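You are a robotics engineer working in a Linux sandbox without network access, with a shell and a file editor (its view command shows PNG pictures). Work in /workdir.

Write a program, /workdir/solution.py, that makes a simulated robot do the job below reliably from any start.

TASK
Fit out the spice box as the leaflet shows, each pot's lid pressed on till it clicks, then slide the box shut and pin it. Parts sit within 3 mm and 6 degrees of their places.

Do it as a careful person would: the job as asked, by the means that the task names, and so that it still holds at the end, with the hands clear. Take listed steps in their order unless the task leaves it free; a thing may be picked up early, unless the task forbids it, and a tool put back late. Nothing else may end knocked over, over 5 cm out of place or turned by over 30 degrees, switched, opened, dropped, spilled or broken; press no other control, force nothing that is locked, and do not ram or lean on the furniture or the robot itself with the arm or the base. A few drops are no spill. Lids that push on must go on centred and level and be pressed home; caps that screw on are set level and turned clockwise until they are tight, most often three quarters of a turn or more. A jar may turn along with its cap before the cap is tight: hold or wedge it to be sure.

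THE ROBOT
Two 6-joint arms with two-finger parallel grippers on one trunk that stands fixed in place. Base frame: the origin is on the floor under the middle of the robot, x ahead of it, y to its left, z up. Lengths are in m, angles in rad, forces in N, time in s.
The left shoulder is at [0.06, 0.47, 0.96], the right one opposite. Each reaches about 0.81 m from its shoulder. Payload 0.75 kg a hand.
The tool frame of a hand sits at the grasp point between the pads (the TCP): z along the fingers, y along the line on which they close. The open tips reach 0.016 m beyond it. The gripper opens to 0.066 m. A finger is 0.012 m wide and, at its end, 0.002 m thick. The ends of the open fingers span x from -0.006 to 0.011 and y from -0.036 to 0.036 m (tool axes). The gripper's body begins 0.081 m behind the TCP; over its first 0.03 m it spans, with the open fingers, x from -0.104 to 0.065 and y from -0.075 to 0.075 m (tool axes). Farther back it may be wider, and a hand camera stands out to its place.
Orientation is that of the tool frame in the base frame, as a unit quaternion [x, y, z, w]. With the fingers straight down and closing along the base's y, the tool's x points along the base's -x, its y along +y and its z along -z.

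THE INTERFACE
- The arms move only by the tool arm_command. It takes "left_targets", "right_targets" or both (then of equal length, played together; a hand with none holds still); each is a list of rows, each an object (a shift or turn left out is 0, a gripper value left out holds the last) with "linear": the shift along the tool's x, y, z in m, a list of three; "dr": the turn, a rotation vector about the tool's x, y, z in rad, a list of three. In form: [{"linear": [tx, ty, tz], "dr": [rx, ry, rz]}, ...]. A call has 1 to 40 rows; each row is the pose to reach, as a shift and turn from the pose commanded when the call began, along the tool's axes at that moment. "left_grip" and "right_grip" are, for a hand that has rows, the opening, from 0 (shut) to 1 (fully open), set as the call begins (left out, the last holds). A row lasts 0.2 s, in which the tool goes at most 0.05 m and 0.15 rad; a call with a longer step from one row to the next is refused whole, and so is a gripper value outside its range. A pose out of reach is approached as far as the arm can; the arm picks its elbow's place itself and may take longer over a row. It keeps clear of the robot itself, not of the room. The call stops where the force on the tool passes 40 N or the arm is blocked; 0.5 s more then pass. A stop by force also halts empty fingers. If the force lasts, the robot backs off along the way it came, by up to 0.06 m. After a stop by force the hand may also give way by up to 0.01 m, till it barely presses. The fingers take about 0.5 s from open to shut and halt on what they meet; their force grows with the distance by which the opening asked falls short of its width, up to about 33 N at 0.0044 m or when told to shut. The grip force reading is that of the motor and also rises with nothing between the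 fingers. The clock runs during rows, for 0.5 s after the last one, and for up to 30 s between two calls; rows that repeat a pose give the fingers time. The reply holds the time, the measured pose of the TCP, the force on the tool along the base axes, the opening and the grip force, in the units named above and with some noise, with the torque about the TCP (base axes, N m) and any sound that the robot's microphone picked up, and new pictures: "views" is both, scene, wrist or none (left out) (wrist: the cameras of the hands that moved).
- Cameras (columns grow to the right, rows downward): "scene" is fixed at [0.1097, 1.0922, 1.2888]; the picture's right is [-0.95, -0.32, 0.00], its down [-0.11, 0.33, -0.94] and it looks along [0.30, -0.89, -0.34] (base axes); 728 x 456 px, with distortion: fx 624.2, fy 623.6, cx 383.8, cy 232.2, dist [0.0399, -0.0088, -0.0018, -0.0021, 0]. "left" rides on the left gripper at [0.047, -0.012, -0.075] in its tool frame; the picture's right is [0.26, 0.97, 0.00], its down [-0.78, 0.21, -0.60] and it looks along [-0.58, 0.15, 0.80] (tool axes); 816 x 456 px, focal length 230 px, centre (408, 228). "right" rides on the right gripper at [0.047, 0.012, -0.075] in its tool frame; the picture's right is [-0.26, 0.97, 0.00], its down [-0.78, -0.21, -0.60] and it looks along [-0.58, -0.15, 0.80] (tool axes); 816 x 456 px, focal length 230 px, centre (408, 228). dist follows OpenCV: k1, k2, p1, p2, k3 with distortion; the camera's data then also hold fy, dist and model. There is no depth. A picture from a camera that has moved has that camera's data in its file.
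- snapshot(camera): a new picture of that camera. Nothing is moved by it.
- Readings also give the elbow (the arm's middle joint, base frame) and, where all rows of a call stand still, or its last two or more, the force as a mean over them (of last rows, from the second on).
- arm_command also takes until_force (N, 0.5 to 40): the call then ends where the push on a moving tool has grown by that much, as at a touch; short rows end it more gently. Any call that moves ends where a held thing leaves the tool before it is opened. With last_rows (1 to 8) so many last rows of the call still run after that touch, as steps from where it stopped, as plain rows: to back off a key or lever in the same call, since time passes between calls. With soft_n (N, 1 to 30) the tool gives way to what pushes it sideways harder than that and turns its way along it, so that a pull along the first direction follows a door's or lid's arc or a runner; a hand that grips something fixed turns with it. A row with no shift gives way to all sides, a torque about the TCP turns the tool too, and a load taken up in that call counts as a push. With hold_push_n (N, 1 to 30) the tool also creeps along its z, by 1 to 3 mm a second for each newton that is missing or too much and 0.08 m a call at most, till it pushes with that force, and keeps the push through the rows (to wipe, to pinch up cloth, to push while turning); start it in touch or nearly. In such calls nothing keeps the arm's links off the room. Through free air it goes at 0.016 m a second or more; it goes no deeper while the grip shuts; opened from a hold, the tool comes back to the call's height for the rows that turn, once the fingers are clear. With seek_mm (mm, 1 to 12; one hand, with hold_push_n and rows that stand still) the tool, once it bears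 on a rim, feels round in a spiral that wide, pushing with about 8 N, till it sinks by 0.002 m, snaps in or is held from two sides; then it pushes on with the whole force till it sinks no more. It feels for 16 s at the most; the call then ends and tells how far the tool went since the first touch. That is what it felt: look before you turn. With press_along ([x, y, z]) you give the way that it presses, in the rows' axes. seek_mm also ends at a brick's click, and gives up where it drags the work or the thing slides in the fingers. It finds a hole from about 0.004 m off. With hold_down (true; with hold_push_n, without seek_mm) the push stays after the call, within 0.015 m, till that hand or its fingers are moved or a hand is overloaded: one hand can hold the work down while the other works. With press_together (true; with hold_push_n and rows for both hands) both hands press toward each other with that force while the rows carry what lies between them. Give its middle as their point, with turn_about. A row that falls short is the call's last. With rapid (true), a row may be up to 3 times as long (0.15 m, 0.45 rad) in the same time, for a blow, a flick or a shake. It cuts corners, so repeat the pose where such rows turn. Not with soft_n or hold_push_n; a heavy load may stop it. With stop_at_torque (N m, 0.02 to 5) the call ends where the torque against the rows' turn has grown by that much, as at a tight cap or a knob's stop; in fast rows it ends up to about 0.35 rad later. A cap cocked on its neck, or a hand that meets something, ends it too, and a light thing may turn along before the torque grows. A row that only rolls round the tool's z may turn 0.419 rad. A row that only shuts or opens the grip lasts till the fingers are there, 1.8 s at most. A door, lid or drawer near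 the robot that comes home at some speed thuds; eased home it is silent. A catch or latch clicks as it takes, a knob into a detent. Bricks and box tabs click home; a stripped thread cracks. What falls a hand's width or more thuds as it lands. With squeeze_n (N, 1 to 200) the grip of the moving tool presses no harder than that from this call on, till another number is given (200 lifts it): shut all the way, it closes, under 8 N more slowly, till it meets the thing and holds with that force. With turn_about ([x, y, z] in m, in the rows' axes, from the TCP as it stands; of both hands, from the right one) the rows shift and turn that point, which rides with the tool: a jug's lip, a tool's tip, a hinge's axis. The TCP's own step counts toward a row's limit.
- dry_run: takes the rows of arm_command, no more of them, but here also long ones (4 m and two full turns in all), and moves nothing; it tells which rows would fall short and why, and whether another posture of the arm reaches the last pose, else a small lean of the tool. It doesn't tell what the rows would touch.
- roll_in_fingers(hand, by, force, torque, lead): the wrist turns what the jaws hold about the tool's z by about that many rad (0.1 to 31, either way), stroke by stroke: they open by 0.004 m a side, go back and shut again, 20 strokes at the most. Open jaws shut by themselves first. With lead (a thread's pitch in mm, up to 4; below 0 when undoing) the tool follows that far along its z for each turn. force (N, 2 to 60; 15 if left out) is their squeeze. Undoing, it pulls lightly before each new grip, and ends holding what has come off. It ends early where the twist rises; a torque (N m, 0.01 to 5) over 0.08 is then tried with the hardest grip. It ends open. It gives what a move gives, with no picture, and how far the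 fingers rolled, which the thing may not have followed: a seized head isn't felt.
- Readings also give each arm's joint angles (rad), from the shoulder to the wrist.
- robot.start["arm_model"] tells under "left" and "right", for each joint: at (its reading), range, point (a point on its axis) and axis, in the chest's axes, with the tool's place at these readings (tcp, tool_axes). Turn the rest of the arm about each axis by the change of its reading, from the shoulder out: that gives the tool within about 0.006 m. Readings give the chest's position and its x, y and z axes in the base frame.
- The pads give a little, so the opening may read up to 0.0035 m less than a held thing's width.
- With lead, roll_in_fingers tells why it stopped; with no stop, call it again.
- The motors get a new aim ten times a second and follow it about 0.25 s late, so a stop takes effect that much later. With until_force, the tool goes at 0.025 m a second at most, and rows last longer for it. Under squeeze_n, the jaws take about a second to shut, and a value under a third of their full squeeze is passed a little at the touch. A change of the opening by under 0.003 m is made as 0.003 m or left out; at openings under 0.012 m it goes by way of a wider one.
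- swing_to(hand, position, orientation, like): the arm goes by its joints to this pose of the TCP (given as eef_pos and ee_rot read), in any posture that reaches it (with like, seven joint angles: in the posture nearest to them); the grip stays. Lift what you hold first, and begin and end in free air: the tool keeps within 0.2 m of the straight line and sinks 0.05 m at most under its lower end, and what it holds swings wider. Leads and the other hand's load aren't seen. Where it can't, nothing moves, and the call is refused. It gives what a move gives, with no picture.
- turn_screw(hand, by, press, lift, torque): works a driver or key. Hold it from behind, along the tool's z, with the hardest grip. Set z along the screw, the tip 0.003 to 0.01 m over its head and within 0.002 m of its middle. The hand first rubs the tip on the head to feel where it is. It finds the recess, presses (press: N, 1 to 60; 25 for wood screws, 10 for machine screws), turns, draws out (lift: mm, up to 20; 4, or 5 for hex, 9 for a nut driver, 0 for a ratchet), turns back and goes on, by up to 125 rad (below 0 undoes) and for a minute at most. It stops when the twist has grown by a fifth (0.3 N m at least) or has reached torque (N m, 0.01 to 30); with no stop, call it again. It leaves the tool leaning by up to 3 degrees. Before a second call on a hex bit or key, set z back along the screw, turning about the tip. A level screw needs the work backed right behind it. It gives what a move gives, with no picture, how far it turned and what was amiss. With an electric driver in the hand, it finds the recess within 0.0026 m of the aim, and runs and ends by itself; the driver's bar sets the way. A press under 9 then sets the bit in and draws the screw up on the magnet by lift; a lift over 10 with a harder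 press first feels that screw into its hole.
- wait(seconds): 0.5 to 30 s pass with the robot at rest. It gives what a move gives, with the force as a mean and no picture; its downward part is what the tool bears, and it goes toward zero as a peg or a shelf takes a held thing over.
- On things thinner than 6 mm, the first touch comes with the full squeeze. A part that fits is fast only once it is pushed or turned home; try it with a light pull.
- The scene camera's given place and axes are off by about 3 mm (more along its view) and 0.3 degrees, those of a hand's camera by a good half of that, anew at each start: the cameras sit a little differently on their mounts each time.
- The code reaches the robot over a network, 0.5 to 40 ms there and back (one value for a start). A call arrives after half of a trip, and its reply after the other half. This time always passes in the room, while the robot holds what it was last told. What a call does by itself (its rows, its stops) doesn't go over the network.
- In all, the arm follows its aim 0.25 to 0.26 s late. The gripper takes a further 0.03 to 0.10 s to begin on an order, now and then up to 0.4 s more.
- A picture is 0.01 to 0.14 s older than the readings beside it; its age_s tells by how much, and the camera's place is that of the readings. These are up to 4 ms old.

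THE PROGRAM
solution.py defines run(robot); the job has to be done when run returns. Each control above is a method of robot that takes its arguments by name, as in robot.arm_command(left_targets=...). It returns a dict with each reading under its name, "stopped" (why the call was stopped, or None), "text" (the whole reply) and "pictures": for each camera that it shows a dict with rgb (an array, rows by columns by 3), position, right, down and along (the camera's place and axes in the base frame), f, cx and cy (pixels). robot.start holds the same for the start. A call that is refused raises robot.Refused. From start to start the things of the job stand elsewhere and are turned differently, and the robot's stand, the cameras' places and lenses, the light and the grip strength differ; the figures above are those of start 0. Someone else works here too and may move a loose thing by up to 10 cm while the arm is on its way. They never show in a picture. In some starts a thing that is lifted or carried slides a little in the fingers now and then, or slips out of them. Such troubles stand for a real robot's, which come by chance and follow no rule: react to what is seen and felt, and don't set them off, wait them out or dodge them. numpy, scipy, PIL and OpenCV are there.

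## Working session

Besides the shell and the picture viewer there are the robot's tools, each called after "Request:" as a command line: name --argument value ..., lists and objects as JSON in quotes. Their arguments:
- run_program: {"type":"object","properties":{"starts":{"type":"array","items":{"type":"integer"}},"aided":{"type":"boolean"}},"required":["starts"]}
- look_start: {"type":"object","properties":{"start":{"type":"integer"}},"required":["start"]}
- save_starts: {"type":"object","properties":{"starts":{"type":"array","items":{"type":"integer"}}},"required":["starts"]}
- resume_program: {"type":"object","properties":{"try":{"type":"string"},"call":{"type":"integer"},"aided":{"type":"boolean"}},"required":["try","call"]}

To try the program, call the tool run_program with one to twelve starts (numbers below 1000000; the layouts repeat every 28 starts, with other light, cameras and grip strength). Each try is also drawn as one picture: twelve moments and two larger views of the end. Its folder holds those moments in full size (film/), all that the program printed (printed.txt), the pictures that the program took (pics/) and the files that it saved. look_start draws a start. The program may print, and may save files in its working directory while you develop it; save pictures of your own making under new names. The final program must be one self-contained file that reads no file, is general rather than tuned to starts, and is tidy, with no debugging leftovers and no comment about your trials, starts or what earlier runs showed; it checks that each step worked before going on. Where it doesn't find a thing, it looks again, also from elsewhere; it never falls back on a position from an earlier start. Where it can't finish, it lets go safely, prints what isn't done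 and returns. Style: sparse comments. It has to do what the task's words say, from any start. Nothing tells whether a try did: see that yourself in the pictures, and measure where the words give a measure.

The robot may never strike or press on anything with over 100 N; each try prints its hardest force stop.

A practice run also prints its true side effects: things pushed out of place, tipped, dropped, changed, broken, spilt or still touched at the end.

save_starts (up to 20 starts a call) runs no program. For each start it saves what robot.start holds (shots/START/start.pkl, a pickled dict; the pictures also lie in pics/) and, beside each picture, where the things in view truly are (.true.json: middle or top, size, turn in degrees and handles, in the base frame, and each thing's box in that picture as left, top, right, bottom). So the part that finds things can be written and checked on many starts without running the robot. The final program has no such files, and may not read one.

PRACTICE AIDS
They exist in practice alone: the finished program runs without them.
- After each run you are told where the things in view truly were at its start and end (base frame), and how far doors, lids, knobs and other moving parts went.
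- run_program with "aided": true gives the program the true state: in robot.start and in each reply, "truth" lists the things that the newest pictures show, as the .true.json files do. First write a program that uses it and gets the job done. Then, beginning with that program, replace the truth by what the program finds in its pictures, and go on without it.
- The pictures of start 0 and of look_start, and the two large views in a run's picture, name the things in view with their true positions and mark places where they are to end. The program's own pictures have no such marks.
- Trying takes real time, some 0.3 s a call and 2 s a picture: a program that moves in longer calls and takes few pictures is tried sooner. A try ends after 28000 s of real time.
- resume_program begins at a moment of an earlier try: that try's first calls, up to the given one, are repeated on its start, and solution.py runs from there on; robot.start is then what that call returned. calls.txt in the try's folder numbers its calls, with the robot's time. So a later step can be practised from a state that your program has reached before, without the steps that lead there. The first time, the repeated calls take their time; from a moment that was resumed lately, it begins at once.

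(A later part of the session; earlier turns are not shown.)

```bash
cd /workdir; cat src/20_vision.py; cat src/10_shapes.py
```

```text
# ---------------------------------------------------------------- pictures

FOCAL = 229.7
CENTRE = np.array([407.5, 227.5])
TABLE = 0.74

# Colours against the table's: mean and spread of log(red / green), log(blue / green) and log(brightness).
COLOURS = {"red": ((0.92, -0.03, 0.0), (0.22, 0.1, 0.45)), "yellow": ((0.14, -1.0, 0.1), (0.1, 0.25, 0.35)),
           "green": ((-0.65, -0.4, -0.35), (0.2, 0.13, 0.45)), "blue": ((-0.28, 0.56, -0.25), (0.18, 0.16, 0.5)),
           "walnut": ((0.39, -0.22, -0.2), (0.06, 0.08, 0.4)), "maple": ((0.01, -0.13, 0.24), (0.07, 0.12, 0.18)),
           "oak": ((0.16, -0.13, -0.24), (0.04, 0.05, 0.25)), "rim": ((0.03, -0.13, 0.15), (0.07, 0.09, 0.25)),
           "brass": ((0.14, -0.75, -0.1), (0.09, 0.23, 0.4))}


def project(P):
    return FOCAL * P[..., :2] / np.maximum(P[..., 2:], 0.003) + CENTRE


def lookup(image, u):
    x, y = np.clip(np.rint(u), 0, [image.shape[1] - 1, image.shape[0] - 1]).astype(int).reshape(-1, 2).T
    return image[y, x].reshape(u.shape[:-1] + image.shape[2:])


def image_motion(R, C, T):
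    """For camera points C on edges along T: the edges' normals, and how far a shift moves the points along them."""
    normal = unit(np.c_[T[:, 2] * C[:, 1] - T[:, 1] * C[:, 2], T[:, 0] * C[:, 2] - T[:, 2] * C[:, 0]])
    z = np.maximum(C[:, 2:], 0.003)
    return normal, np.c_[normal, -(normal * C[:, :2]).sum(1, keepdims=True) / z] * FOCAL / z @ R


class Match:
    """A shape's pose in the camera frame, with the information behind it and how well its edges were met."""

    def __init__(self, X, info=None, pull=None, quality=0.0, seen=0.0):
        self.X, self.info, self.pull, self.quality, self.seen = X, info, pull, quality, seen


class View:
    """One picture of a hand camera."""

    def __init__(self, arm, rgb):
        self.arm, self.q, self.rgb = arm, arm.q, rgb
        self.image = np.sqrt(rgb.astype(np.float32) * 255)
        self.free = np.zeros(rgb.shape[:2], np.uint8)
        self.free[4:-4, 4:-4] = 1
        for corners in fingers(FINGER_CORNERS, arm.gap):
            hull = cv2.convexHull(np.rint(project(apply(inv(arm.mount), corners * MM))).astype(np.int32))
            cv2.fillConvexPoly(self.free, hull, 0)
            cv2.polylines(self.free, [hull], True, 0, 7)
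        self.cache = {}

    @property
    def camera(self):
        return self.arm.fk(self.q + self.arm.offset) @ self.arm.mount

    def shows(self, C):
        return (C[..., 2] > 0.01) & (lookup(self.free, project(C)) > 0)

    def colour(self, name):
        """How much each pixel looks like this colour, from 0 to 1."""
        if "tone" not in self.cache:
            rgb = cv2.GaussianBlur(self.rgb.astype(np.float32), (0, 0), 0.8) + 5
            tone = np.log(np.dstack([rgb[..., 0] / rgb[..., 1], rgb[..., 2] / rgb[..., 1], rgb.max(2)]))
            C = apply(inv(self.camera), spots(np.arange(0.34, 0.7, 0.006), np.arange(-0.52, 0.46, 0.01), TABLE))
            table = lookup(tone, project(C[self.shows(C)])).reshape(-1, 3)
            table = table[(np.abs(table[:, :2] - (0.06, -0.22)) < (0.2, 0.26)).all(1)]
            if len(table) > 150:
                self.arm.table_tone = np.median(table, 0)
            self.cache["tone"] = tone - self.arm.table_tone.astype(np.float32)
        if name not in self.cache:
            mean, spread = np.float32(COLOURS[name])
            self.cache[name] = 1 / (1 + ((((self.cache["tone"] - mean) / spread) ** 2).sum(2) / 7) ** 3)
        return self.cache[name]

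    def contrast(self):
        """For eight directions, how near each pixel is to an edge across that direction."""
        if "contrast" not in self.cache:
            gx, gy = (cv2.Sobel(cv2.GaussianBlur(self.image, (0, 0), 0.7), -1, k, 1 - k) / 8 for k in (1, 0))
            xx, xy, yy = (gx * gx).sum(2), (gx * gy).sum(2), (gy * gy).sum(2)
            maps = []
            for c, s, _ in map(heading, np.arange(8) * np.pi / 8):
                across = np.float32(c * c) * xx + np.float32(2 * c * s) * xy + np.float32(s * s) * yy
                strong = (across / (xx + yy + 30)) ** 3
                maps.append(cv2.GaussianBlur(cv2.dilate(strong, np.ones((3, 3))), (0, 0), 1.2))
            self.cache["contrast"] = np.dstack(maps)
        return self.cache["contrast"]

    def visible(self, X, P, solids, shrink=0.4 * MM):
        """Which points P of the frame X are in plain view; solids are (shape, pose in the camera frame)."""
        C = apply(X, P)
        ok = self.shows(C)
        for shape, Y in solids:
            if ok.any():
                back = inv(Y)
                ok[ok] = ~shape.hides(apply(back, C[ok]), back[:3, 3], shrink)
        return ok

    def likeness(self, shape, X, others=()):
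        """How well the picture has the shape's colours at this pose: the worst colour counts."""
        scores = []
        for colour, P in shape.skin.items():
            ok = self.visible(X, P, [*others, (shape, X)][:len(others) + (colour != "brass")])
            if ok.sum() < 2 and not scores:
                return 0.0
            if ok.sum() >= 2:
                scores.append(lookup(self.colour(colour), project(apply(X, P[ok]))).mean())
        return min(scores)

    def peaks(self, u, normal, reach):
        """The four strongest edges within `reach` pixels along each normal: their offsets and weights."""
        s = np.arange(-reach - 3, reach + 3.01, 0.5)
        profile = 0
        for k in range(-2, 3):
            at = np.float32((u + k * normal[:, ::-1] * (-1, 1))[:, None] + s[:, None] * normal[:, None])
            profile = profile + cv2.remap(self.image, at[..., 0], at[..., 1], cv2.INTER_LINEAR, None, cv2.BORDER_REPLICATE)
        g = np.linalg.norm(gaussian_filter1d(profile, 1.2, axis=1, order=1), axis=2) * 0.4
        tops = np.where((g[:, 1:-1] > g[:, :-2]) & (g[:, 1:-1] >= g[:, 2:]) & (np.abs(s[1:-1]) <= reach), g[:, 1:-1], 0)
        k, row = np.argsort(-tops, 1)[:, :4], np.arange(len(u))[:, None]
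        a, b, c, strength = g[row, k], g[row, k + 1], g[row, k + 2], tops[row, k]
        offsets = s[k + 1] + np.clip(0.25 * (a - c) / np.minimum(a - 2 * b + c, -1e-9), -0.5, 0.5)
        return offsets, strength ** 2 / (strength ** 2 + 16) * np.sqrt(strength / (strength.max(1, keepdims=True) + 1e-6))

    def fit(self, shape, guess, prior, others=()):
        """Fit a shape to the picture's edges; `prior` is the covariance of the guess, in the shape's frame."""
        X, stiff, reach = guess, np.linalg.inv(prior + 1e-9 * np.eye(6)), None
        for _ in range(6):
            P, T, sure = shape.edges(inv(X)[:3, 3])
            ok = self.visible(X, P, others)
            if (ok & sure).sum() < 8:
                return Match(guess)
            P, T, C = P[ok], T[ok] @ X[:3, :3].T, apply(X, P[ok])
            normal, J = image_motion(X[:3, :3], C, T)
            J = np.c_[J, np.cross(P, J)]
            spacing = np.linalg.norm(project(C + shape.step * T) - project(C), axis=1)
            share = np.minimum(spacing / 5, 1)
            last = reach == 3
            reach = int(np.clip(reach / 3 if reach else 2.7 * np.sqrt(np.percentile((J @ prior * J).sum(1), 85)) + 2, 3, 30))
            offsets, weights = self.peaks(project(C), normal, reach)
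            d, w, met = consensus(J, offsets, weights, share, stiff, twist(inv(guess) @ X), reach)
            X = X @ nudge(d)
            if last:
                break
        A = J.T * w * share / 0.5 ** 2
        return Match(X, A @ J, A @ (met - J @ d), np.average(w, weights=spacing * sure[ok]), ok[sure].mean())

    def scan(self, shape, guesses, prior, others=()):
        return max((self.fit(shape, guess, prior, others) for guess in guesses), key=lambda match: match.quality)


def consensus(J, offsets, weights, share, stiff, gone, reach):
    """The pose step that most edge points agree on, with each point's weight and offset."""
    width = max(0.7, reach / 10)
    steps = np.zeros((1, 6))
    if reach > 3:
        chance = (weights ** 3 * share[:, None]).ravel() + 1e-9
        pick = RNG.choice(len(chance), (900, 7), p=chance / chance.sum())
        A = J[pick // 4] * (np.arange(7) < RNG.integers(3, 8, (900, 1)))[..., None]
        b = (A * offsets.ravel()[pick][..., None]).sum(1) - stiff @ gone
        steps = np.vstack([steps, np.linalg.solve(A.transpose(0, 2, 1) @ A + stiff, b[..., None])[..., 0]])
    for k in range(7):
        some = slice(None, None, 1 + len(J) // 120 if k == 0 else 1)
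        votes = weights[some] * np.exp(-0.5 * (((steps @ J[some].T)[..., None] - offsets[some]) / width) ** 2)
        score = (votes.max(2) * share[some]).sum(1) * some.step - 0.5 * ((steps + gone) @ stiff * (steps + gone)).sum(1)
        best = np.argsort(-score)[:12]
        w, met = votes[best].max(2), offsets[some][np.arange(votes.shape[1]), votes[best].argmax(2)]
        if k < 6:
            A = J[some].T * (w * share[some] * some.step / width ** 2)[:, None]
            steps = np.linalg.solve(A @ J[some] + stiff, A @ met[..., None] - (stiff @ gone)[:, None])[..., 0]
    return steps[best[0]], w[0], met[0]


def calibrate_camera(arm, shots):
    """Find the camera's place on the hand from the fingers' edges in pictures (rgb, opening)."""
    prior = np.diag(np.array([1.5 * MM] * 3 + [0.0018] * 3) ** 2)
    nominal = inv(MOUNTS[arm.name])
    info, pull = np.linalg.inv(prior), np.zeros(6)
    ends = FINGER_EDGES + 0.07 * (FINGER_EDGES[:, ::-1] - FINGER_EDGES)
    for rgb, gap in shots:
        view = View(arm, rgb)
        view.free[4:-4, 4:-4] = 1
        match = view.fit(Shape(np.vstack(fingers(ends, gap)), step=2), nominal, prior)
        info += match.info
        pull += match.info @ twist(inv(nominal) @ match.X) + match.pull
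    arm.mount = inv(nominal @ nudge(np.linalg.solve(info, pull)))
# ---------------------------------------------------------------- shapes

NEAR, BOTH, FAR = 1, 0, -1


class Shape:
    """A part in its own frame, given in mm.

    lines are edges (a, b); rings are circular edges (radius, z, the side that shows, x); faint ones need not show.
    drums are solids about z (radius, z, radius, z); blocks are solids (low corner, high corner).
    skin maps a colour to points that have it.
    """

    def __init__(self, lines=(), rings=(), faint=(), drums=(), blocks=(), skin=None, step=3.5):
        self.drums = np.array(drums, float).reshape(-1, 4) * MM
        self.blocks = np.array(blocks, float).reshape(-1, 2, 3) * MM
        self.skin = {colour: np.array(points, float) * MM for colour, points in (skin or {}).items()}
        self.step = step * MM
        parts = [self.along(np.array(a) * MM, np.array(b) * MM) for a, b in lines]
        for k, (radius, z, side, *x) in enumerate([*rings, *faint]):
            a = np.linspace(0, 2 * np.pi, max(12, int(2 * np.pi * radius / step)), endpoint=False)
            out = np.c_[np.cos(a), np.sin(a), 0 * a]
            parts.append(((radius * out + (sum(x), 0, z)) * MM, np.cross(UP, out), side * out, np.full(len(a), k < len(rings))))
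        self.points, self.tangents, self.facing, self.sure = (np.concatenate(column) for column in zip(*parts))
        self.low, self.high = self.points.min(0), self.points.max(0)
        self.middle = (self.low + self.high) / 2
        self.radius = np.hypot(*self.points[:, :2].T).max()

    def along(self, a, b):
        n = max(1, int(np.linalg.norm(b - a) / self.step))
        return a + np.outer((np.arange(n) + 0.5) / n, b - a), np.tile(unit(b - a), (n, 1)), np.zeros((n, 3)), np.ones(n, bool)

    def edges(self, eye):
        """The edge points that face `eye`, the outline of the drums included; their tangents; which are sure to show."""
        parts = [(self.points, self.tangents, self.facing, self.sure)]
        far, towards = np.hypot(*eye[:2]), np.arctan2(eye[1], eye[0])
        for r0, z0, r1, z1 in self.drums:
            r = r0 + (r1 - r0) * (eye[2] - z0) / (z1 - z0)
            if abs(r) < 0.9 * far:
                for side in (-1, 1):
                    out = heading(towards + side * np.arccos(r / far))
                    parts.append(self.along(r0 * out + z0 * UP, r1 * out + z1 * UP))
        P, T, facing, sure = (np.concatenate(column) for column in zip(*parts))
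        keep = ((facing * (eye - P)).sum(1) >= 0) & ~self.hides(P, eye)
        return P[keep], T[keep], sure[keep]

    def hides(self, P, eye, shrink=0.4 * MM):
        """Which points the solids hide from `eye`."""
        d = eye - P
        d[np.abs(d) < 1e-9] = 1e-9
        hidden = np.zeros(len(P), bool)
        for low, high in self.blocks:
            a, b = (low + shrink - P) / d, (high - shrink - P) / d
            hidden |= np.maximum(np.minimum(a, b).max(1), 0) < np.minimum(np.maximum(a, b).min(1), 1)
        for r0, z0, r1, z1 in self.drums:
            square = (d[:, :2] ** 2).sum(1)
            mid = -(P[:, :2] * d[:, :2]).sum(1) / square
            half = np.sqrt(np.maximum(mid ** 2 - ((P[:, :2] ** 2).sum(1) - (min(r0, r1) - shrink) ** 2) / square, 0))
            a, b = (z0 + shrink - P[:, 2]) / d[:, 2], (z1 - shrink - P[:, 2]) / d[:, 2]
            hidden |= np.maximum(np.maximum(np.minimum(a, b), mid - half), 0) < np.minimum(np.maximum(a, b), mid + half)
        return hidden

    def distance(self, P, sideways=1.0):
        """How near the points come to the solids, up to 3 cm; distance sideways is scaled by `sideways`."""
        P = P[(np.abs(P - self.middle) < self.high - self.middle + 0.03).all(1)]
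        gaps = [(np.abs(P - (low + high) / 2) - (high - low) / 2) * (sideways, sideways, 1) for low, high in self.blocks]
        gaps += [np.c_[(np.hypot(P[:, 0], P[:, 1]) - max(r0, r1)) * sideways, np.abs(P[:, 2] - (z0 + z1) / 2) - (z1 - z0) / 2]
                 for r0, z0, r1, z1 in self.drums]
        return min((np.linalg.norm(np.maximum(g, 0), axis=1) + np.minimum(g.max(1), 0)).min(initial=0.03) for g in gaps)


def mirrored(lines, *axes):
    lines = np.array(lines, float)
    for axis in axes:
        lines = np.vstack([lines, lines * np.where(np.arange(3) == axis, -1, 1)])
    return list(lines)


def outline(*corners):
    return list(zip(corners[:-1], corners[1:]))


def spots(xs, ys, z):
    return [(x, y, z) for x in xs for y in ys]


def circlet(radius, z, n=8):
    return [radius * heading(2 * np.pi * k / n) + z * UP for k in range(n)]


def box_shape(shut=False):
    a, b, top, sill, floor = 73.6, 71.0, 68.7, 55.8, 6.3
    lines = mirrored(outline((-64.5, 62, top), (a, 62, top), (a, b, top), (-a, b, top), (-a, b, 0), (a, b, 0), (a, b, top))
                     + [((-64.5, 62, floor), (59.4, 62, floor)), ((-a, 0, top), (-a, b, top)),
                        ((-64.5, 0, top), (-64.5, 62, top)), ((a, 0, sill), (a, 62, sill)),
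                        ((59.4, 0, sill), (59.4, 62, sill))]
                     + [((x, 0, z), (x, y, z)) for x, y, z in ((a, b, 0), (-a, b, 0), (-64.5, 62, floor), (59.4, 62, floor))], 1)
    blocks = [((-a, -b, 0), (a, b, floor)), ((-a, -b, 0), (a, -62, top)), ((-a, 62, 0), (a, b, top)),
              ((-a, -b, 0), (-64.5, b, top)), ((59.4, -b, 0), (a, b, sill))]
    skin = spots((-69,), (-60, -20, 20, 60), top) + spots((-30, 0, 30, 60), (-66.5, 66.5), top) + spots((66,), (-40, 40), sill)
    if not shut:
        return Shape(lines, [(4.0, sill, BOTH, 66.5)], blocks=blocks, skin={"walnut": skin})
    cover_lines, rings, cover_blocks = cover_parts(2.5, 57)
    return Shape(lines + cover_lines, rings, blocks=blocks + cover_blocks, skin={"walnut": skin[:-2] + spots((66,), (-40, 40), 74.5)})


def cover_parts(x=0.0, z=0.0):
    a, b, plate, top = 71.0, 65.5, 5.0, 17.5
    lines = mirrored([((-65, b, 3.6), (a, b, 3.6)), ((-65, b, 0), (a, b, 0)), ((a, 0, 0), (a, b, 0)),
                      ((-a, 0, 3), (-a, 59, 3)), ((a, 61.3, plate), (a, 61.3, top))]
                     + outline((a, 0, top), (a, 61.3, top), (57, 61.3, top), (57, 0, top))
                     + outline((57, 61.3, top), (57, 61.3, plate), (57, 0, plate)) + [((57, 61.3, plate), (a, 61.3, plate))], 1)
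    blocks = [((-68, -b, 0), (a, b, 3.6)), ((-66, -64, 0), (a, 64, plate)), ((57, -61.3, 0), (a, 61.3, top))]
    rings = [(43.1, plate + z, BOTH, x - 5.2), (4.0, top + z, BOTH, x + 64)]
    return list(np.add(lines, (x, 0, z))), rings, list(np.add(blocks, (x, 0, z)))


def cover_shape():
    lines, rings, blocks = cover_parts()
    return Shape(lines, rings, blocks=blocks, skin={"walnut": spots((64,), (-50, -32, -15, 15, 32, 50), 17.5),
                                                    "maple": spots((-58, 40), (-52, 52), 5) + spots((-5,), (-54, 54), 5)})


def divider_edges(slot_up):
    profile = [(0, 19), (2.2, 19), (2.2, 35), (3.8, 38), (59.5, 38), (61.5, 35.8), (61.5, 2.2), (59.5, 0), (0, 0)]
    profile = [(x, 2, z if slot_up else 38 - z) for x, z in profile]
    return mirrored(outline(*profile) + [((x, 0, z), (x, y, z)) for x, y, z in profile[2:-1]], 0, 1)


def divider_shape(slot_up):
    blocks = [((-59.5, -2, 0), (-3.8, 2, 38)), ((3.8, -2, 0), (59.5, 2, 38)), ((-61.5, -2, 2.2), (-2.2, 2, 35.8)),
              ((2.2, -2, 2.2), (61.5, 2, 35.8)), ((-9, -2, 0 if slot_up else 19), (9, 2, 19 if slot_up else 38))]
    return Shape(divider_edges(slot_up), blocks=blocks, skin={"maple": spots((-45, -30, -15, 15, 30, 45), (0,), 38)}, step=1.9)


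def rack_shape(loaded):
    lines = [line for z in (0, 17) for line in outline((-35, -110, z), (35, -110, z), (35, 80, z), (-35, 80, z), (-35, -110, z))]
    lines += [((x, y, 0), (x, y, 17)) for x in (-35, 35) for y in (-110, 80)]
    blocks = [((-35, -110, 0), (35, 80, 17))]
    for x in (-20, 20) if loaded else ():
        lines += [line[:, [1, 0, 2]] + (x, 0, 6) for line in divider_edges(x < 0) if np.linalg.norm(line[1] - line[0]) > 10]
        blocks.append(((x - 2, -61.5, 6), (x + 2, 61.5, 44)))
    return Shape(lines, blocks=blocks,
                 skin={"oak": spots((-18, 18), (-100, -82), 17) + spots((-10, 10), (74,), 17) + spots((-31,), (-40, 0, 40), 17)})


def pot_shape(colour):
    return Shape(rings=[(24.2, 32, BOTH), (20.8, 31.8, NEAR), (20.8, 31, FAR), (25, 2, BOTH)], faint=[(25, 21, NEAR), (25, 22.3, NEAR)],
                 drums=[(25, 0, 25, 31)], skin={colour: circlet(25, 10, 16), "rim": circlet(22.8, 32)}, step=2.5)


def lid_shape(colour):
    return Shape(rings=[(25, 6, BOTH), (25, 9.5, FAR)], faint=[(23.5, 11, NEAR), (7, 11, NEAR), (7, 20.5, BOTH), (5.5, 22, BOTH)],
                 drums=[(25, 6, 25, 9.5), (7, 11, 7, 20.5)], skin={colour: circlet(19, 11) + circlet(12, 11, 4) + [(0, 0, 22)]}, step=2.5)


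def pin_shape():
    return Shape(rings=[(6.72, 43.3, BOTH), (6.72, 31.05, BOTH), (1.58, 0, BOTH)], faint=[(4.7, 45.2, BOTH)],
                 drums=[(1.58, 0, 2.87, 3), (2.87, 3, 2.87, 31.05), (6.72, 31.05, 6.72, 43.3)],
                 skin={"brass": circlet(4.5, 34) + circlet(4.5, 40) + circlet(1.5, 12, 4) + circlet(1.5, 23, 4)}, step=1.4)


# The finger at +y, measured from its pad, and the places of the hand cameras, in the tool frame.
FINGER_EDGES = np.array([[(-2.1, 0.15, 15.03), (-26.51, 6.83, -53.3)], [(7.68, 2.23, 16.3), (18.65, 24.85, -37.11)],
                         [(-16.44, 7.12, -55.75), (17, 7.57, -55.83)], [(10.62, 5.79, -44.04), (19.48, 7.26, -53.47)],
                         [(-0.98, -0.02, 15.64), (7.99, 0.15, 16.01)], [(2.01, 2.04, -3.69), (10.25, 6.06, -44.08)],
                         [(1.04, 2.16, -3.05), (-17.99, 7.32, -56.34)]])
FINGER_CORNERS = np.array([(-2, 0, 16), (8, 0, 16), (8, 2.3, 16), (-2, 2.3, 16), (18.7, 25, -37), (-27, 7, -54),
                           (19, 5, -40), (25, 27, -47), (27, 7, -52), (29, 29, -57), (20, 30, -68), (-25, 30, -68), (-25, 7, -68)])
MOUNTS = {"left": nudge(np.array([0.047, -0.0126, -0.076, -0.5440, -0.4184, 1.2638])),
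          "right": nudge(np.array([0.047, 0.0126, -0.076, -0.4478, -0.5823, 1.7594]))}


def fingers(points, gap):
    """Points of one finger (mm), placed on both fingers at this opening."""
    return [(points + (0, gap / MM / 2, 0)) * (1, side, 1) for side in (-1, 1)]


@lru_cache(64)
def hand_points(gap):
    """Points on the fingers and on the hand's body, in the tool frame."""
    finger = np.array([(x, y, 16 - up) for up in np.arange(0, 85, 4.0) ** 1.5 / 9.2
                       for x in np.linspace(max(-2 - 0.36 * up, -27), min(8 + 0.21 * up + 0.4 * max(up - 53, 0), 29), 4)
                       for y in (0.097 * up, min(2.3 + 0.425 * up, 30))])
    body = spots(np.linspace(-104, 65, 12), np.linspace(-75, 75, 11), -77)
    body += [p for z in (-110, -150, -200) for p in spots((-112, 70), np.linspace(-80, 80, 6), z) + spots((-60, -20, 20), (-80, 80), z)]
    return np.vstack([*fingers(finger, gap), body]) * MM
```

```bash
cd /workdir; cat src/40_world.py
```

```text
# ---------------------------------------------------------------- what is where

STAND_HALF, STAND_SLOPE, STAND_SIZE = 0.21, 0.51, (0.2, 0.27)
PUSHES = [frame(np.array(d) * MM) for d in spots(range(-16, 17, 4), (0,), 0) + spots((-4, 0, 4), (-4, 4), 0) + spots((0,), (-8, 8), 0)]


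def spread(*sigmas):
    return np.diag(np.square(sigmas))


class Thing:
    """A part. It lies on the table, sits in another part, or is held; `local` is its pose there."""

    def __init__(self, name, shape, rests=(np.eye(4),), turns=0, sides=1, least=0.55):
        self.name, self.shape, self.rests, self.turns, self.sides = name, shape, rests, turns, sides
        self.kind = " ".join(word for word in name.split() if word not in (*COLOURS, "lower", "upper"))
        self.rest = rests[0]
        self.place = self.holder = self.local = self.index = self.last = None
        self.trust, self.least = 0, least

    @property
    def known(self):
        return self.holder.known if isinstance(self.holder, Thing) else self.holder is not None or self.place is not None

    @property
    def pose(self):
        if self.holder is not None:
            return self.holder.pose @ self.local
        if self.place is None:
            raise Trouble(f"the {self.name} is out of sight")
        return self.lying(self.place)

    def lying(self, place):
        return upright(place[0], place[1], TABLE, place[2]) @ self.rest

    def put_in(self, holder, local):
        self.holder, self.local, self.place = holder, local, None

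    def lose(self):
        self.last = self.pose[:2, 3] if self.known else self.last
        self.holder = self.place = None

    def points(self, pose=None):
        return apply(self.pose if pose is None else pose, self.shape.points)


class World:
    """A Kalman filter over the arms' joint errors and the places of the things on the table."""

    def __init__(self, arms, things):
        self.arms, self.things = arms, things
        self.stand, self.corner = upright(0.6, -0.1, TABLE), np.array([0.4, -0.4])
        for k, arm in enumerate(arms):
            arm.index, arm.seen_at = slice(6 * k, 6 * k + 6), arm.q
        for k, thing in enumerate(things):
            thing.index = slice(12 + 3 * k, 15 + 3 * k)
        self.cov = np.zeros((12 + 3 * len(things),) * 2)
        for arm in arms:
            self.doubt(arm, 0.006, 0.055)

    def doubt(self, arm, shift, turn):
        undo = np.linalg.inv(arm.jacobian(arm.q))
        self.cov[arm.index, arm.index] += undo @ spread(*[shift] * 3, *[turn] * 3) @ undo.T + shift ** 2 * np.eye(6)

    def loosen(self, thing, shift, turn):
        self.cov[thing.index, thing.index] += spread(shift, shift, turn if thing.turns else 0)

    def lay(self, thing, place, shift, turn, rest=None):
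        thing.place, thing.holder = np.array(place) * (1.0, 1.0, bool(thing.turns)), None
        thing.rest = thing.rest if rest is None else rest
        self.cov[thing.index], self.cov[:, thing.index] = 0, 0
        self.loosen(thing, shift, turn)

    def occluders(self, view, but):
        back = inv(view.camera)
        return [(t.shape, back @ t.pose) for t in self.things if t.known and t is not but]

    def relative(self, view, thing):
        """The thing's pose in the camera frame, and its derivative by the filter's state."""
        T, arm = thing.pose, view.arm
        J = arm.jacobian(view.q + arm.offset)
        G = np.zeros((6, len(self.cov)))
        G[:, arm.index] = -J
        G[:3, arm.index] -= np.cross(J[3:].T, T[:3, 3] - arm.fk(view.q + arm.offset)[:3, 3]).T
        G[:2, thing.index] = np.c_[np.eye(2), np.cross(UP, T[:3, 3] - thing.place)[:2]]
        G[5, thing.index.stop - 1] = 1
        return inv(view.camera) @ T, np.vstack([T[:3, :3].T @ G[:3], T[:3, :3].T @ G[3:]])

    def misfit(self, X, shape):
        """Covariance of the errors in one picture that don't average out."""
        middle = apply(X, shape.middle)
        far, size = np.linalg.norm(middle), np.linalg.norm(shape.high - shape.low)
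        ray, pixel = X[:3, :3].T @ unit(middle), far / FOCAL
        C = spread(*[0.2 * MM + 0.3 * pixel] * 3, *[0.002 + 0.8 * pixel / size] * 3)
        C[:3, :3] += np.outer(ray, ray) * (far * (0.003 + 0.9 * pixel / size)) ** 2
        return C

    def absorb(self, view, thing, match):
        soften = np.linalg.inv(np.eye(6) + match.info @ self.misfit(match.X, thing.shape))
        info, gone = soften @ match.info, 0
        for _ in range(3):
            X, G = self.relative(view, thing)
            gain = self.cov @ G.T @ np.linalg.inv(np.eye(6) + info @ G @ self.cov @ G.T)
            total = gain @ (soften @ match.pull + info @ (np.dot(G, gone + np.zeros(len(self.cov))) - twist(inv(match.X) @ X)))
            for arm in self.arms:
                arm.offset = arm.offset + (total - gone)[arm.index]
            for other in self.things:
                if other.place is not None:
                    other.place = other.place + (total - gone)[other.index]
            gone = total
        self.cov = self.cov - gain @ info @ G @ self.cov
        self.cov = (self.cov + self.cov.T) / 2

    def in_view(self, view, thing):
        """The share of the thing's edges that this picture should show."""
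        X = inv(view.camera) @ thing.pose
        if np.linalg.norm(X[:3, 3]) > 0.5:
            return 0.0
        P, _, sure = thing.shape.edges(inv(X)[:3, 3])
        return view.visible(X, P[sure], self.occluders(view, thing)).mean()

    def track(self, view, thing):
        """Look for a thing at the place where it should be, or a little beside it if it was pushed."""
        X, G = self.relative(view, thing)
        prior, others = G @ self.cov @ G.T, self.occluders(view, thing)
        if np.sqrt(np.trace(prior[:2, :2])) > 0.035 * np.linalg.norm(X[:3, 3]) + 0.003:
            return self.search(view, thing)
        prior += self.misfit(X, thing.shape)
        match = view.fit(thing.shape, X, prior, others)
        shove = np.zeros(3)
        close = thing.name == "box" and np.linalg.norm(X[:3, 3]) < 0.22
        if match.quality < (0.87 if close else 0.8) and match.seen > (0.15 if close else 0.3):
            own = G[:, thing.index] * ((0.0015, 0.0015, 0.025) if close else (0.005, 0.005, 0.05 * bool(thing.turns)))
            pushed = view.scan(thing.shape, X @ PUSHES if close else [X], prior + own @ own.T, others)
            if pushed.quality > max(match.quality + (0.06 if close else 0.1), thing.least):
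                match, shove = pushed, (0.007, 0.05)
        likeness = view.likeness(thing.shape, match.X, others)
        if hasattr(self, "note") and (np.linalg.norm(X[:3, 3]) < 0.17 and (match.quality < 0.7 or likeness < 0.5) or any(shove)): self.note("  track", thing.name, f"q {match.quality:.2f} seen {match.seen:.2f} like {likeness:.2f}", any(shove) and twist(inv(X) @ match.X) * 1000)
        if match.seen > 0.12 and (match.quality > 0.7 or match.quality > 0.5 and likeness > 0.5):
            self.loosen(thing, *shove[:2])
            self.absorb(view, thing, match)
            return True
        return False

    def candidates(self, view, thing, rest):
        """Places on the table at which the picture has roughly the thing's colours and edges."""
        shape, back = thing.shape, inv(view.camera)
        colour, skin = next(iter(shape.skin.items()))
        size, skin = np.linalg.norm(shape.high - shape.low), apply(rest, skin)
        cell = 0.006 if size > 0.1 else 0.0025
        grid = np.stack(np.meshgrid(np.arange(0.26, 0.86, cell), np.arange(-0.66, 0.6, cell),
                                    TABLE + skin[:, 2].mean()), -1)[:, :, 0]
        C = apply(back, grid)
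        heat = lookup(view.colour(colour), project(C)) * view.shows(C) * (np.linalg.norm(C, axis=2) < 0.5)
        heat[heat > 0.1] *= view.visible(back, grid[heat > 0.1], self.occluders(view, thing), -4 * MM)
        heat = cv2.GaussianBlur(np.float32(heat * (heat > 0.1)), (0, 0), 0.7 * np.sqrt(skin.var(0).sum()) / cell)
        tops = np.argwhere((heat == cv2.dilate(heat, np.ones((7, 7)))) & (heat > 0.025))
        steps = 7 if thing.turns else 13
        offsets = np.array(spots(*[np.arange(-steps, steps + 1) * cell] * 2, 0))
        yaws = np.arange(thing.turns or 1) * 2 * np.pi / (thing.turns or 1)
        found = []
        for top in sorted(map(tuple, tops), key=lambda top: -heat[top])[:5]:
            for yaw in yaws:
                middle = grid[top] - rot((0, 0, yaw)) @ skin.mean(0)
                X = back @ upright(*middle, yaw) @ rest
                shifts = (offsets @ back[:3, :3].T)[:, None]
                P, T, sure = shape.edges(inv(X)[:3, 3])
                keep = np.flatnonzero(sure)[::1 + sure.sum() // 80]
                normal = image_motion(X[:3, :3], apply(X, P[keep]), T[keep] @ X[:3, :3].T)[0]
                bins = np.rint(np.arctan2(normal[:, 1], normal[:, 0]) * 8 / np.pi).astype(int) % 8
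                C = apply(X, P[keep]) + shifts
                ok = view.shows(C)
                edges = lookup(view.contrast(), project(C))[:, np.arange(len(keep)), bins]
                score = (edges * ok).sum(1) / (ok.sum(1) + 0.3 * len(keep))
                for name, P in shape.skin.items():
                    C = apply(X, P) + shifts
                    score *= np.minimum(0.25 + lookup(view.colour(name), project(C)).mean(1) * 1.5, 1)
                k = score.argmax()
                found.append((score[k], np.r_[(middle + offsets[k])[:2], yaw]))
        best = []
        for score, place in sorted(found, key=lambda entry: -entry[0]):
            if score > 0.15 and all(np.hypot(*(place - other)[:2]) > size / 3 or abs(wrap((place - other)[2])) > 0.6 for other in best):
                best.append(place)
        return best[:6]

    def attempt(self, view, thing, rest, place):
        """Fit the thing at a place; None unless it is convincing."""
        before = thing.place, thing.rest, thing.holder, self.cov.copy()
        self.lay(thing, place, 0.03, 0.09, rest)
        X, G = self.relative(view, thing)
        prior, ray = G @ self.cov @ G.T, X[:3, :3].T @ unit(apply(X, thing.shape.middle))
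        bearing = (np.eye(3) - np.outer(ray, ray)) @ np.c_[np.eye(3), np.cross(thing.shape.middle, np.eye(3))]
        prior -= prior @ bearing.T @ np.linalg.solve(bearing @ prior @ bearing.T + 0.004 ** 2 * np.eye(3), bearing @ prior)
        others = self.occluders(view, thing)
        match = view.fit(thing.shape, X, prior + self.misfit(X, thing.shape), others)
        if hasattr(self, "spy"): self.spy(view, thing, match)
        good = (match.seen > 0.6 and match.quality > thing.least and not self.crowded(thing)
                and view.likeness(thing.shape, match.X, others) > 0.5 and self.halo(view, thing, match) < 0.3)
        thing.place, thing.rest, thing.holder, self.cov = before
        base = view.camera @ match.X @ inv(rest)
        return (match, rest, np.r_[base[:2, 3], yaw_of(base)]) if good else None

    def search(self, view, thing):
        """Look for a thing anywhere in the picture."""
        found = [self.attempt(view, thing, rest, place) for rest in thing.rests for place in self.candidates(view, thing, rest)]
        found = sorted(filter(None, found), key=lambda entry: -entry[0].quality)
        if not found:
            return False
        match, rest, place = found[0]
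        for k in range(1, thing.sides):
            other = self.attempt(view, thing, rest, found[0][2] + (0, 0, 2 * np.pi * k / thing.sides))
            if other and other[0].quality > match.quality:
                match, rest, place = other
        if thing.place is None or rest is not thing.rest or not self.expected(view, thing, match):
            self.lay(thing, place, 0.03, 0.5, rest)
        self.absorb(view, thing, match)
        return True

    def expected(self, view, thing, match):
        X, G = self.relative(view, thing)
        d = twist(inv(X) @ match.X)
        n = 6 if thing.turns else 3
        return d[:n] @ np.linalg.solve((G @ self.cov @ G.T + 4 * self.misfit(X, thing.shape))[:n, :n], d[:n]) < 20

    def halo(self, view, thing, match):
        """How much of the thing's colour lies just outside its outline."""
        def hull(shape, X):
            return cv2.convexHull(np.int32(np.clip(project(apply(X, shape.points)), -2000, 2000)))

        ring = np.zeros(view.free.shape, np.uint8)
        cv2.polylines(ring, [hull(thing.shape, match.X)], True, 1, 13)
        for shape, X in [(thing.shape, match.X), *self.occluders(view, thing)]:
            if apply(X, shape.points)[:, 2].min() > 0.01:
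                cv2.polylines(ring, [hull(shape, X)], True, 0, 5)
                cv2.fillConvexPoly(ring, hull(shape, X), 0)
        ring &= view.free
        return (view.colour(next(iter(thing.shape.skin))) * ring).sum() / (ring.sum() + 1)

    def crowded(self, thing):
        """Whether a larger thing lies at this thing's place."""
        for other in self.things:
            if other.place is not None and other is not thing and other.shape.radius >= thing.shape.radius:
                P = apply(inv(other.pose), apply(thing.pose, thing.shape.middle))
                if (np.abs(P - other.shape.middle) < (other.shape.high - other.shape.low) / 2).all():
                    return True
        return False

    def line_score(self, views, P, along):
        """How clearly the pictures show edges through each set of points P (sets, points, 3)."""
        total = count = 0
        for view in views:
            back = inv(view.camera)
            C = apply(back, P)
            ok = view.shows(C) & (np.linalg.norm(C, axis=-1) < 0.5)
            d = project(C + 0.001 * along @ back[:3, :3].T) - project(C)
            bins = np.rint(np.arctan2(d[..., 0], -d[..., 1]) * 8 / np.pi).astype(int) % 8
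            total = total + (np.take_along_axis(lookup(view.contrast(), project(C)), bins[..., None], -1)[..., 0] * ok).sum(1)
            count = count + ok.sum(1)
        return total / (count + 0.3 * P.shape[1])

    def find_furniture(self, views):
        """The table's near right corner, and the foot of the leaflet's stand."""
        outermost = np.vstack([t.points() for t in self.things if t.known]).min(0)
        for k, first, run in ((0, 0.2, np.arange(-0.45, 0.3, 0.012)), (1, -0.7, np.arange(0.38, 0.62, 0.008))):
            across, along = np.eye(3)[[k, 1 - k]]
            tried = np.arange(first, outermost[k] - 0.004, 0.002)
            P = [np.outer(run - run.mean(), along + slant * across) + run.mean() * along + at * across + TABLE * UP
                 for at in tried for slant in np.linspace(-0.02, 0.02, 7)]
            score = self.line_score(views, np.array(P), along)
            self.corner[k] = tried[score.argmax() // 7] if score.max() > 0.35 else outermost[k]
        slope = np.array([STAND_SLOPE, 0, 1])
        sheet = np.array(spots((0,), np.linspace(-0.19, 0.19, 12), 0) + [h * slope + (0, y, 0) for h in np.arange(0.01, 0.09, 0.015) for y in (-STAND_HALF, STAND_HALF)])
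        along = np.array([(0, 1, 0)] * 12 + [unit(slope)] * 12)
        shifts = np.array(spots(np.arange(0.56, 0.8, 0.004), np.arange(-0.3, 0.1, 0.005), TABLE))
        best = 0
        for yaw in np.arange(-12, 13, 1.5) * DEG:
            R = rot((0, 0, yaw))
            score = self.line_score(views, sheet @ R.T + shifts[:, None], along @ R.T)
            if score.max() > best:
                best, self.stand = score.max(), upright(*shifts[score.argmax()], yaw)
        return best

    def clearance(self, P, ignore=(), sideways=1.0):
        """How near the points come to the stand or to any thing."""
        x, y, z = apply(inv(self.stand), P).T
        gap = np.max([0.89 * (STAND_SLOPE * z - x), np.abs(y) - STAND_HALF, x - STAND_SIZE[0], z - STAND_SIZE[1]], 0).min() - 0.008
        low, high = P.min(0), P.max(0)
        for thing in self.things:
            if thing.known and thing not in ignore:
                T = thing.pose
                if np.linalg.norm(T[:3, 3] - np.clip(T[:3, 3], low, high)) < thing.shape.radius + 0.08:
                    gap = min(gap, thing.shape.distance(apply(inv(T), P), sideways))
        return gap

    def on_table(self, P):
        """How far sets of points keep from the table's near and right edges."""
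        return (P[..., :2] - self.corner).min((-1, -2))

    def observe(self, view, seek=()):
        """Update from one picture; returns the things that it showed. Those to seek are searched for anywhere in it."""
        arm = view.arm
        moved = np.linalg.norm(view.q - arm.seen_at)
        self.cov[arm.index, arm.index] += np.eye(6) * (0.0008 ** 2 + 0.002 ** 2 * moved)
        arm.seen_at, seen = view.q, []
        for thing in self.things:
            share = self.in_view(view, thing) if thing.place is not None else 0
            if share > 0.15 and not self.crowded(thing) and self.track(view, thing):
                thing.trust = min(thing.trust + 1, 3)
            elif thing.holder is not None:
                continue
            elif (share > 0.8 or thing in seek) and self.search(view, thing):
                thing.trust = 1
            else:
                thing.trust -= int(share > 0.8 or thing.place is not None and self.crowded(thing))
                if thing.trust <= 0:
                    thing.lose()
                continue
            seen.append(thing)
        return seen + [t for t in seek if isinstance(t.holder, Thing) and t.holder in seen and self.locate(view, t)]

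    def locate(self, view, thing):
        """Measure where a part sits in its holder."""
        X, others = inv(view.camera) @ thing.pose, self.occluders(view, thing)
        guesses = [X @ frame((x, 0, 0)) for x in np.arange(0, 0.04, 0.004)] if thing.kind == "sliding lid" else [X]
        match = view.scan(thing.shape, guesses, spread(2.5 * MM, 2.5 * MM, 0.4 * MM, 0.006, 0.006, 0.01 * bool(thing.turns)), others)
        if hasattr(self, "note"): self.note("locate", thing.name, f"q {match.quality:.2f} seen {match.seen:.2f} like {view.likeness(thing.shape, match.X, others):.2f}", twist(inv(X) @ match.X) * 1000)
        least = 0.62 if thing.kind == "pin" else 0.55 if view.likeness(thing.shape, match.X, others) > 0.2 else 0.72
        if match.quality > least and match.seen > 0.2:
            thing.local = thing.local @ inv(X) @ match.X
            return True
        return False


def footprint(P, step=0.012):
    """Points on and within the outline that the points P have from above."""
    hull = cv2.convexHull(np.float32(P[:, :2]))[:, 0]
    hull = np.vstack([hull, hull[:1]])
    way = np.r_[0, np.cumsum(np.linalg.norm(np.diff(hull, axis=0), axis=1))]
    at = np.linspace(0, way[-1], int(way[-1] / step) + 1, endpoint=False)
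    rim = np.c_[np.interp(at, way, hull[:, 0]), np.interp(at, way, hull[:, 1]), 0 * at]
    return np.vstack([rim, (rim[::3] + rim.mean(0)) / 2, rim.mean(0)])


def placed(poses, P):
    return P @ np.swapaxes(poses[..., :3, :3], -1, -2) + poses[..., None, :3, 3]


def distance_from(outline, P):
    """How far sets of points keep from the outline that some other points have from above."""
    origin, cell = np.array([0.1, -0.85]), 0.002
    free = np.ones((800, 450), np.uint8)
    cv2.fillConvexPoly(free, cv2.convexHull(np.int32(np.rint((outline[:, :2] - origin) / cell))), 0)
    return lookup(cv2.distanceTransform(free, cv2.DIST_L2, 5) * cell, (P[..., :2] - origin) / cell).min(-1)


COLOUR_CELLS = {"red": (-1, 1), "yellow": (1, 1), "green": (-1, -1), "blue": (1, -1)}
PIN_LYING = frame((-0.0225, 0, 0.007), rot((0, np.pi / 2, 0)))


def make_things():
    things = [Thing("box", box_shape(), turns=36, sides=4, least=0.76), Thing("rack", rack_shape(True), turns=36, least=0.7),
              Thing("sliding lid", cover_shape(), turns=36)]
    things += [Thing(f"{colour} pot", pot_shape(colour)) for colour in COLOUR_CELLS]
    things += [Thing(f"{colour} pot lid", lid_shape(colour)) for colour in COLOUR_CELLS]
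    things += [Thing("pin", pin_shape(), [PIN_LYING], turns=24, sides=2)]
    racked = frame((0, 0, 0.006))
    return things + [Thing(f"{name} divider", divider_shape(name == "lower"), [racked], turns=36) for name in ("lower", "upper")]
```

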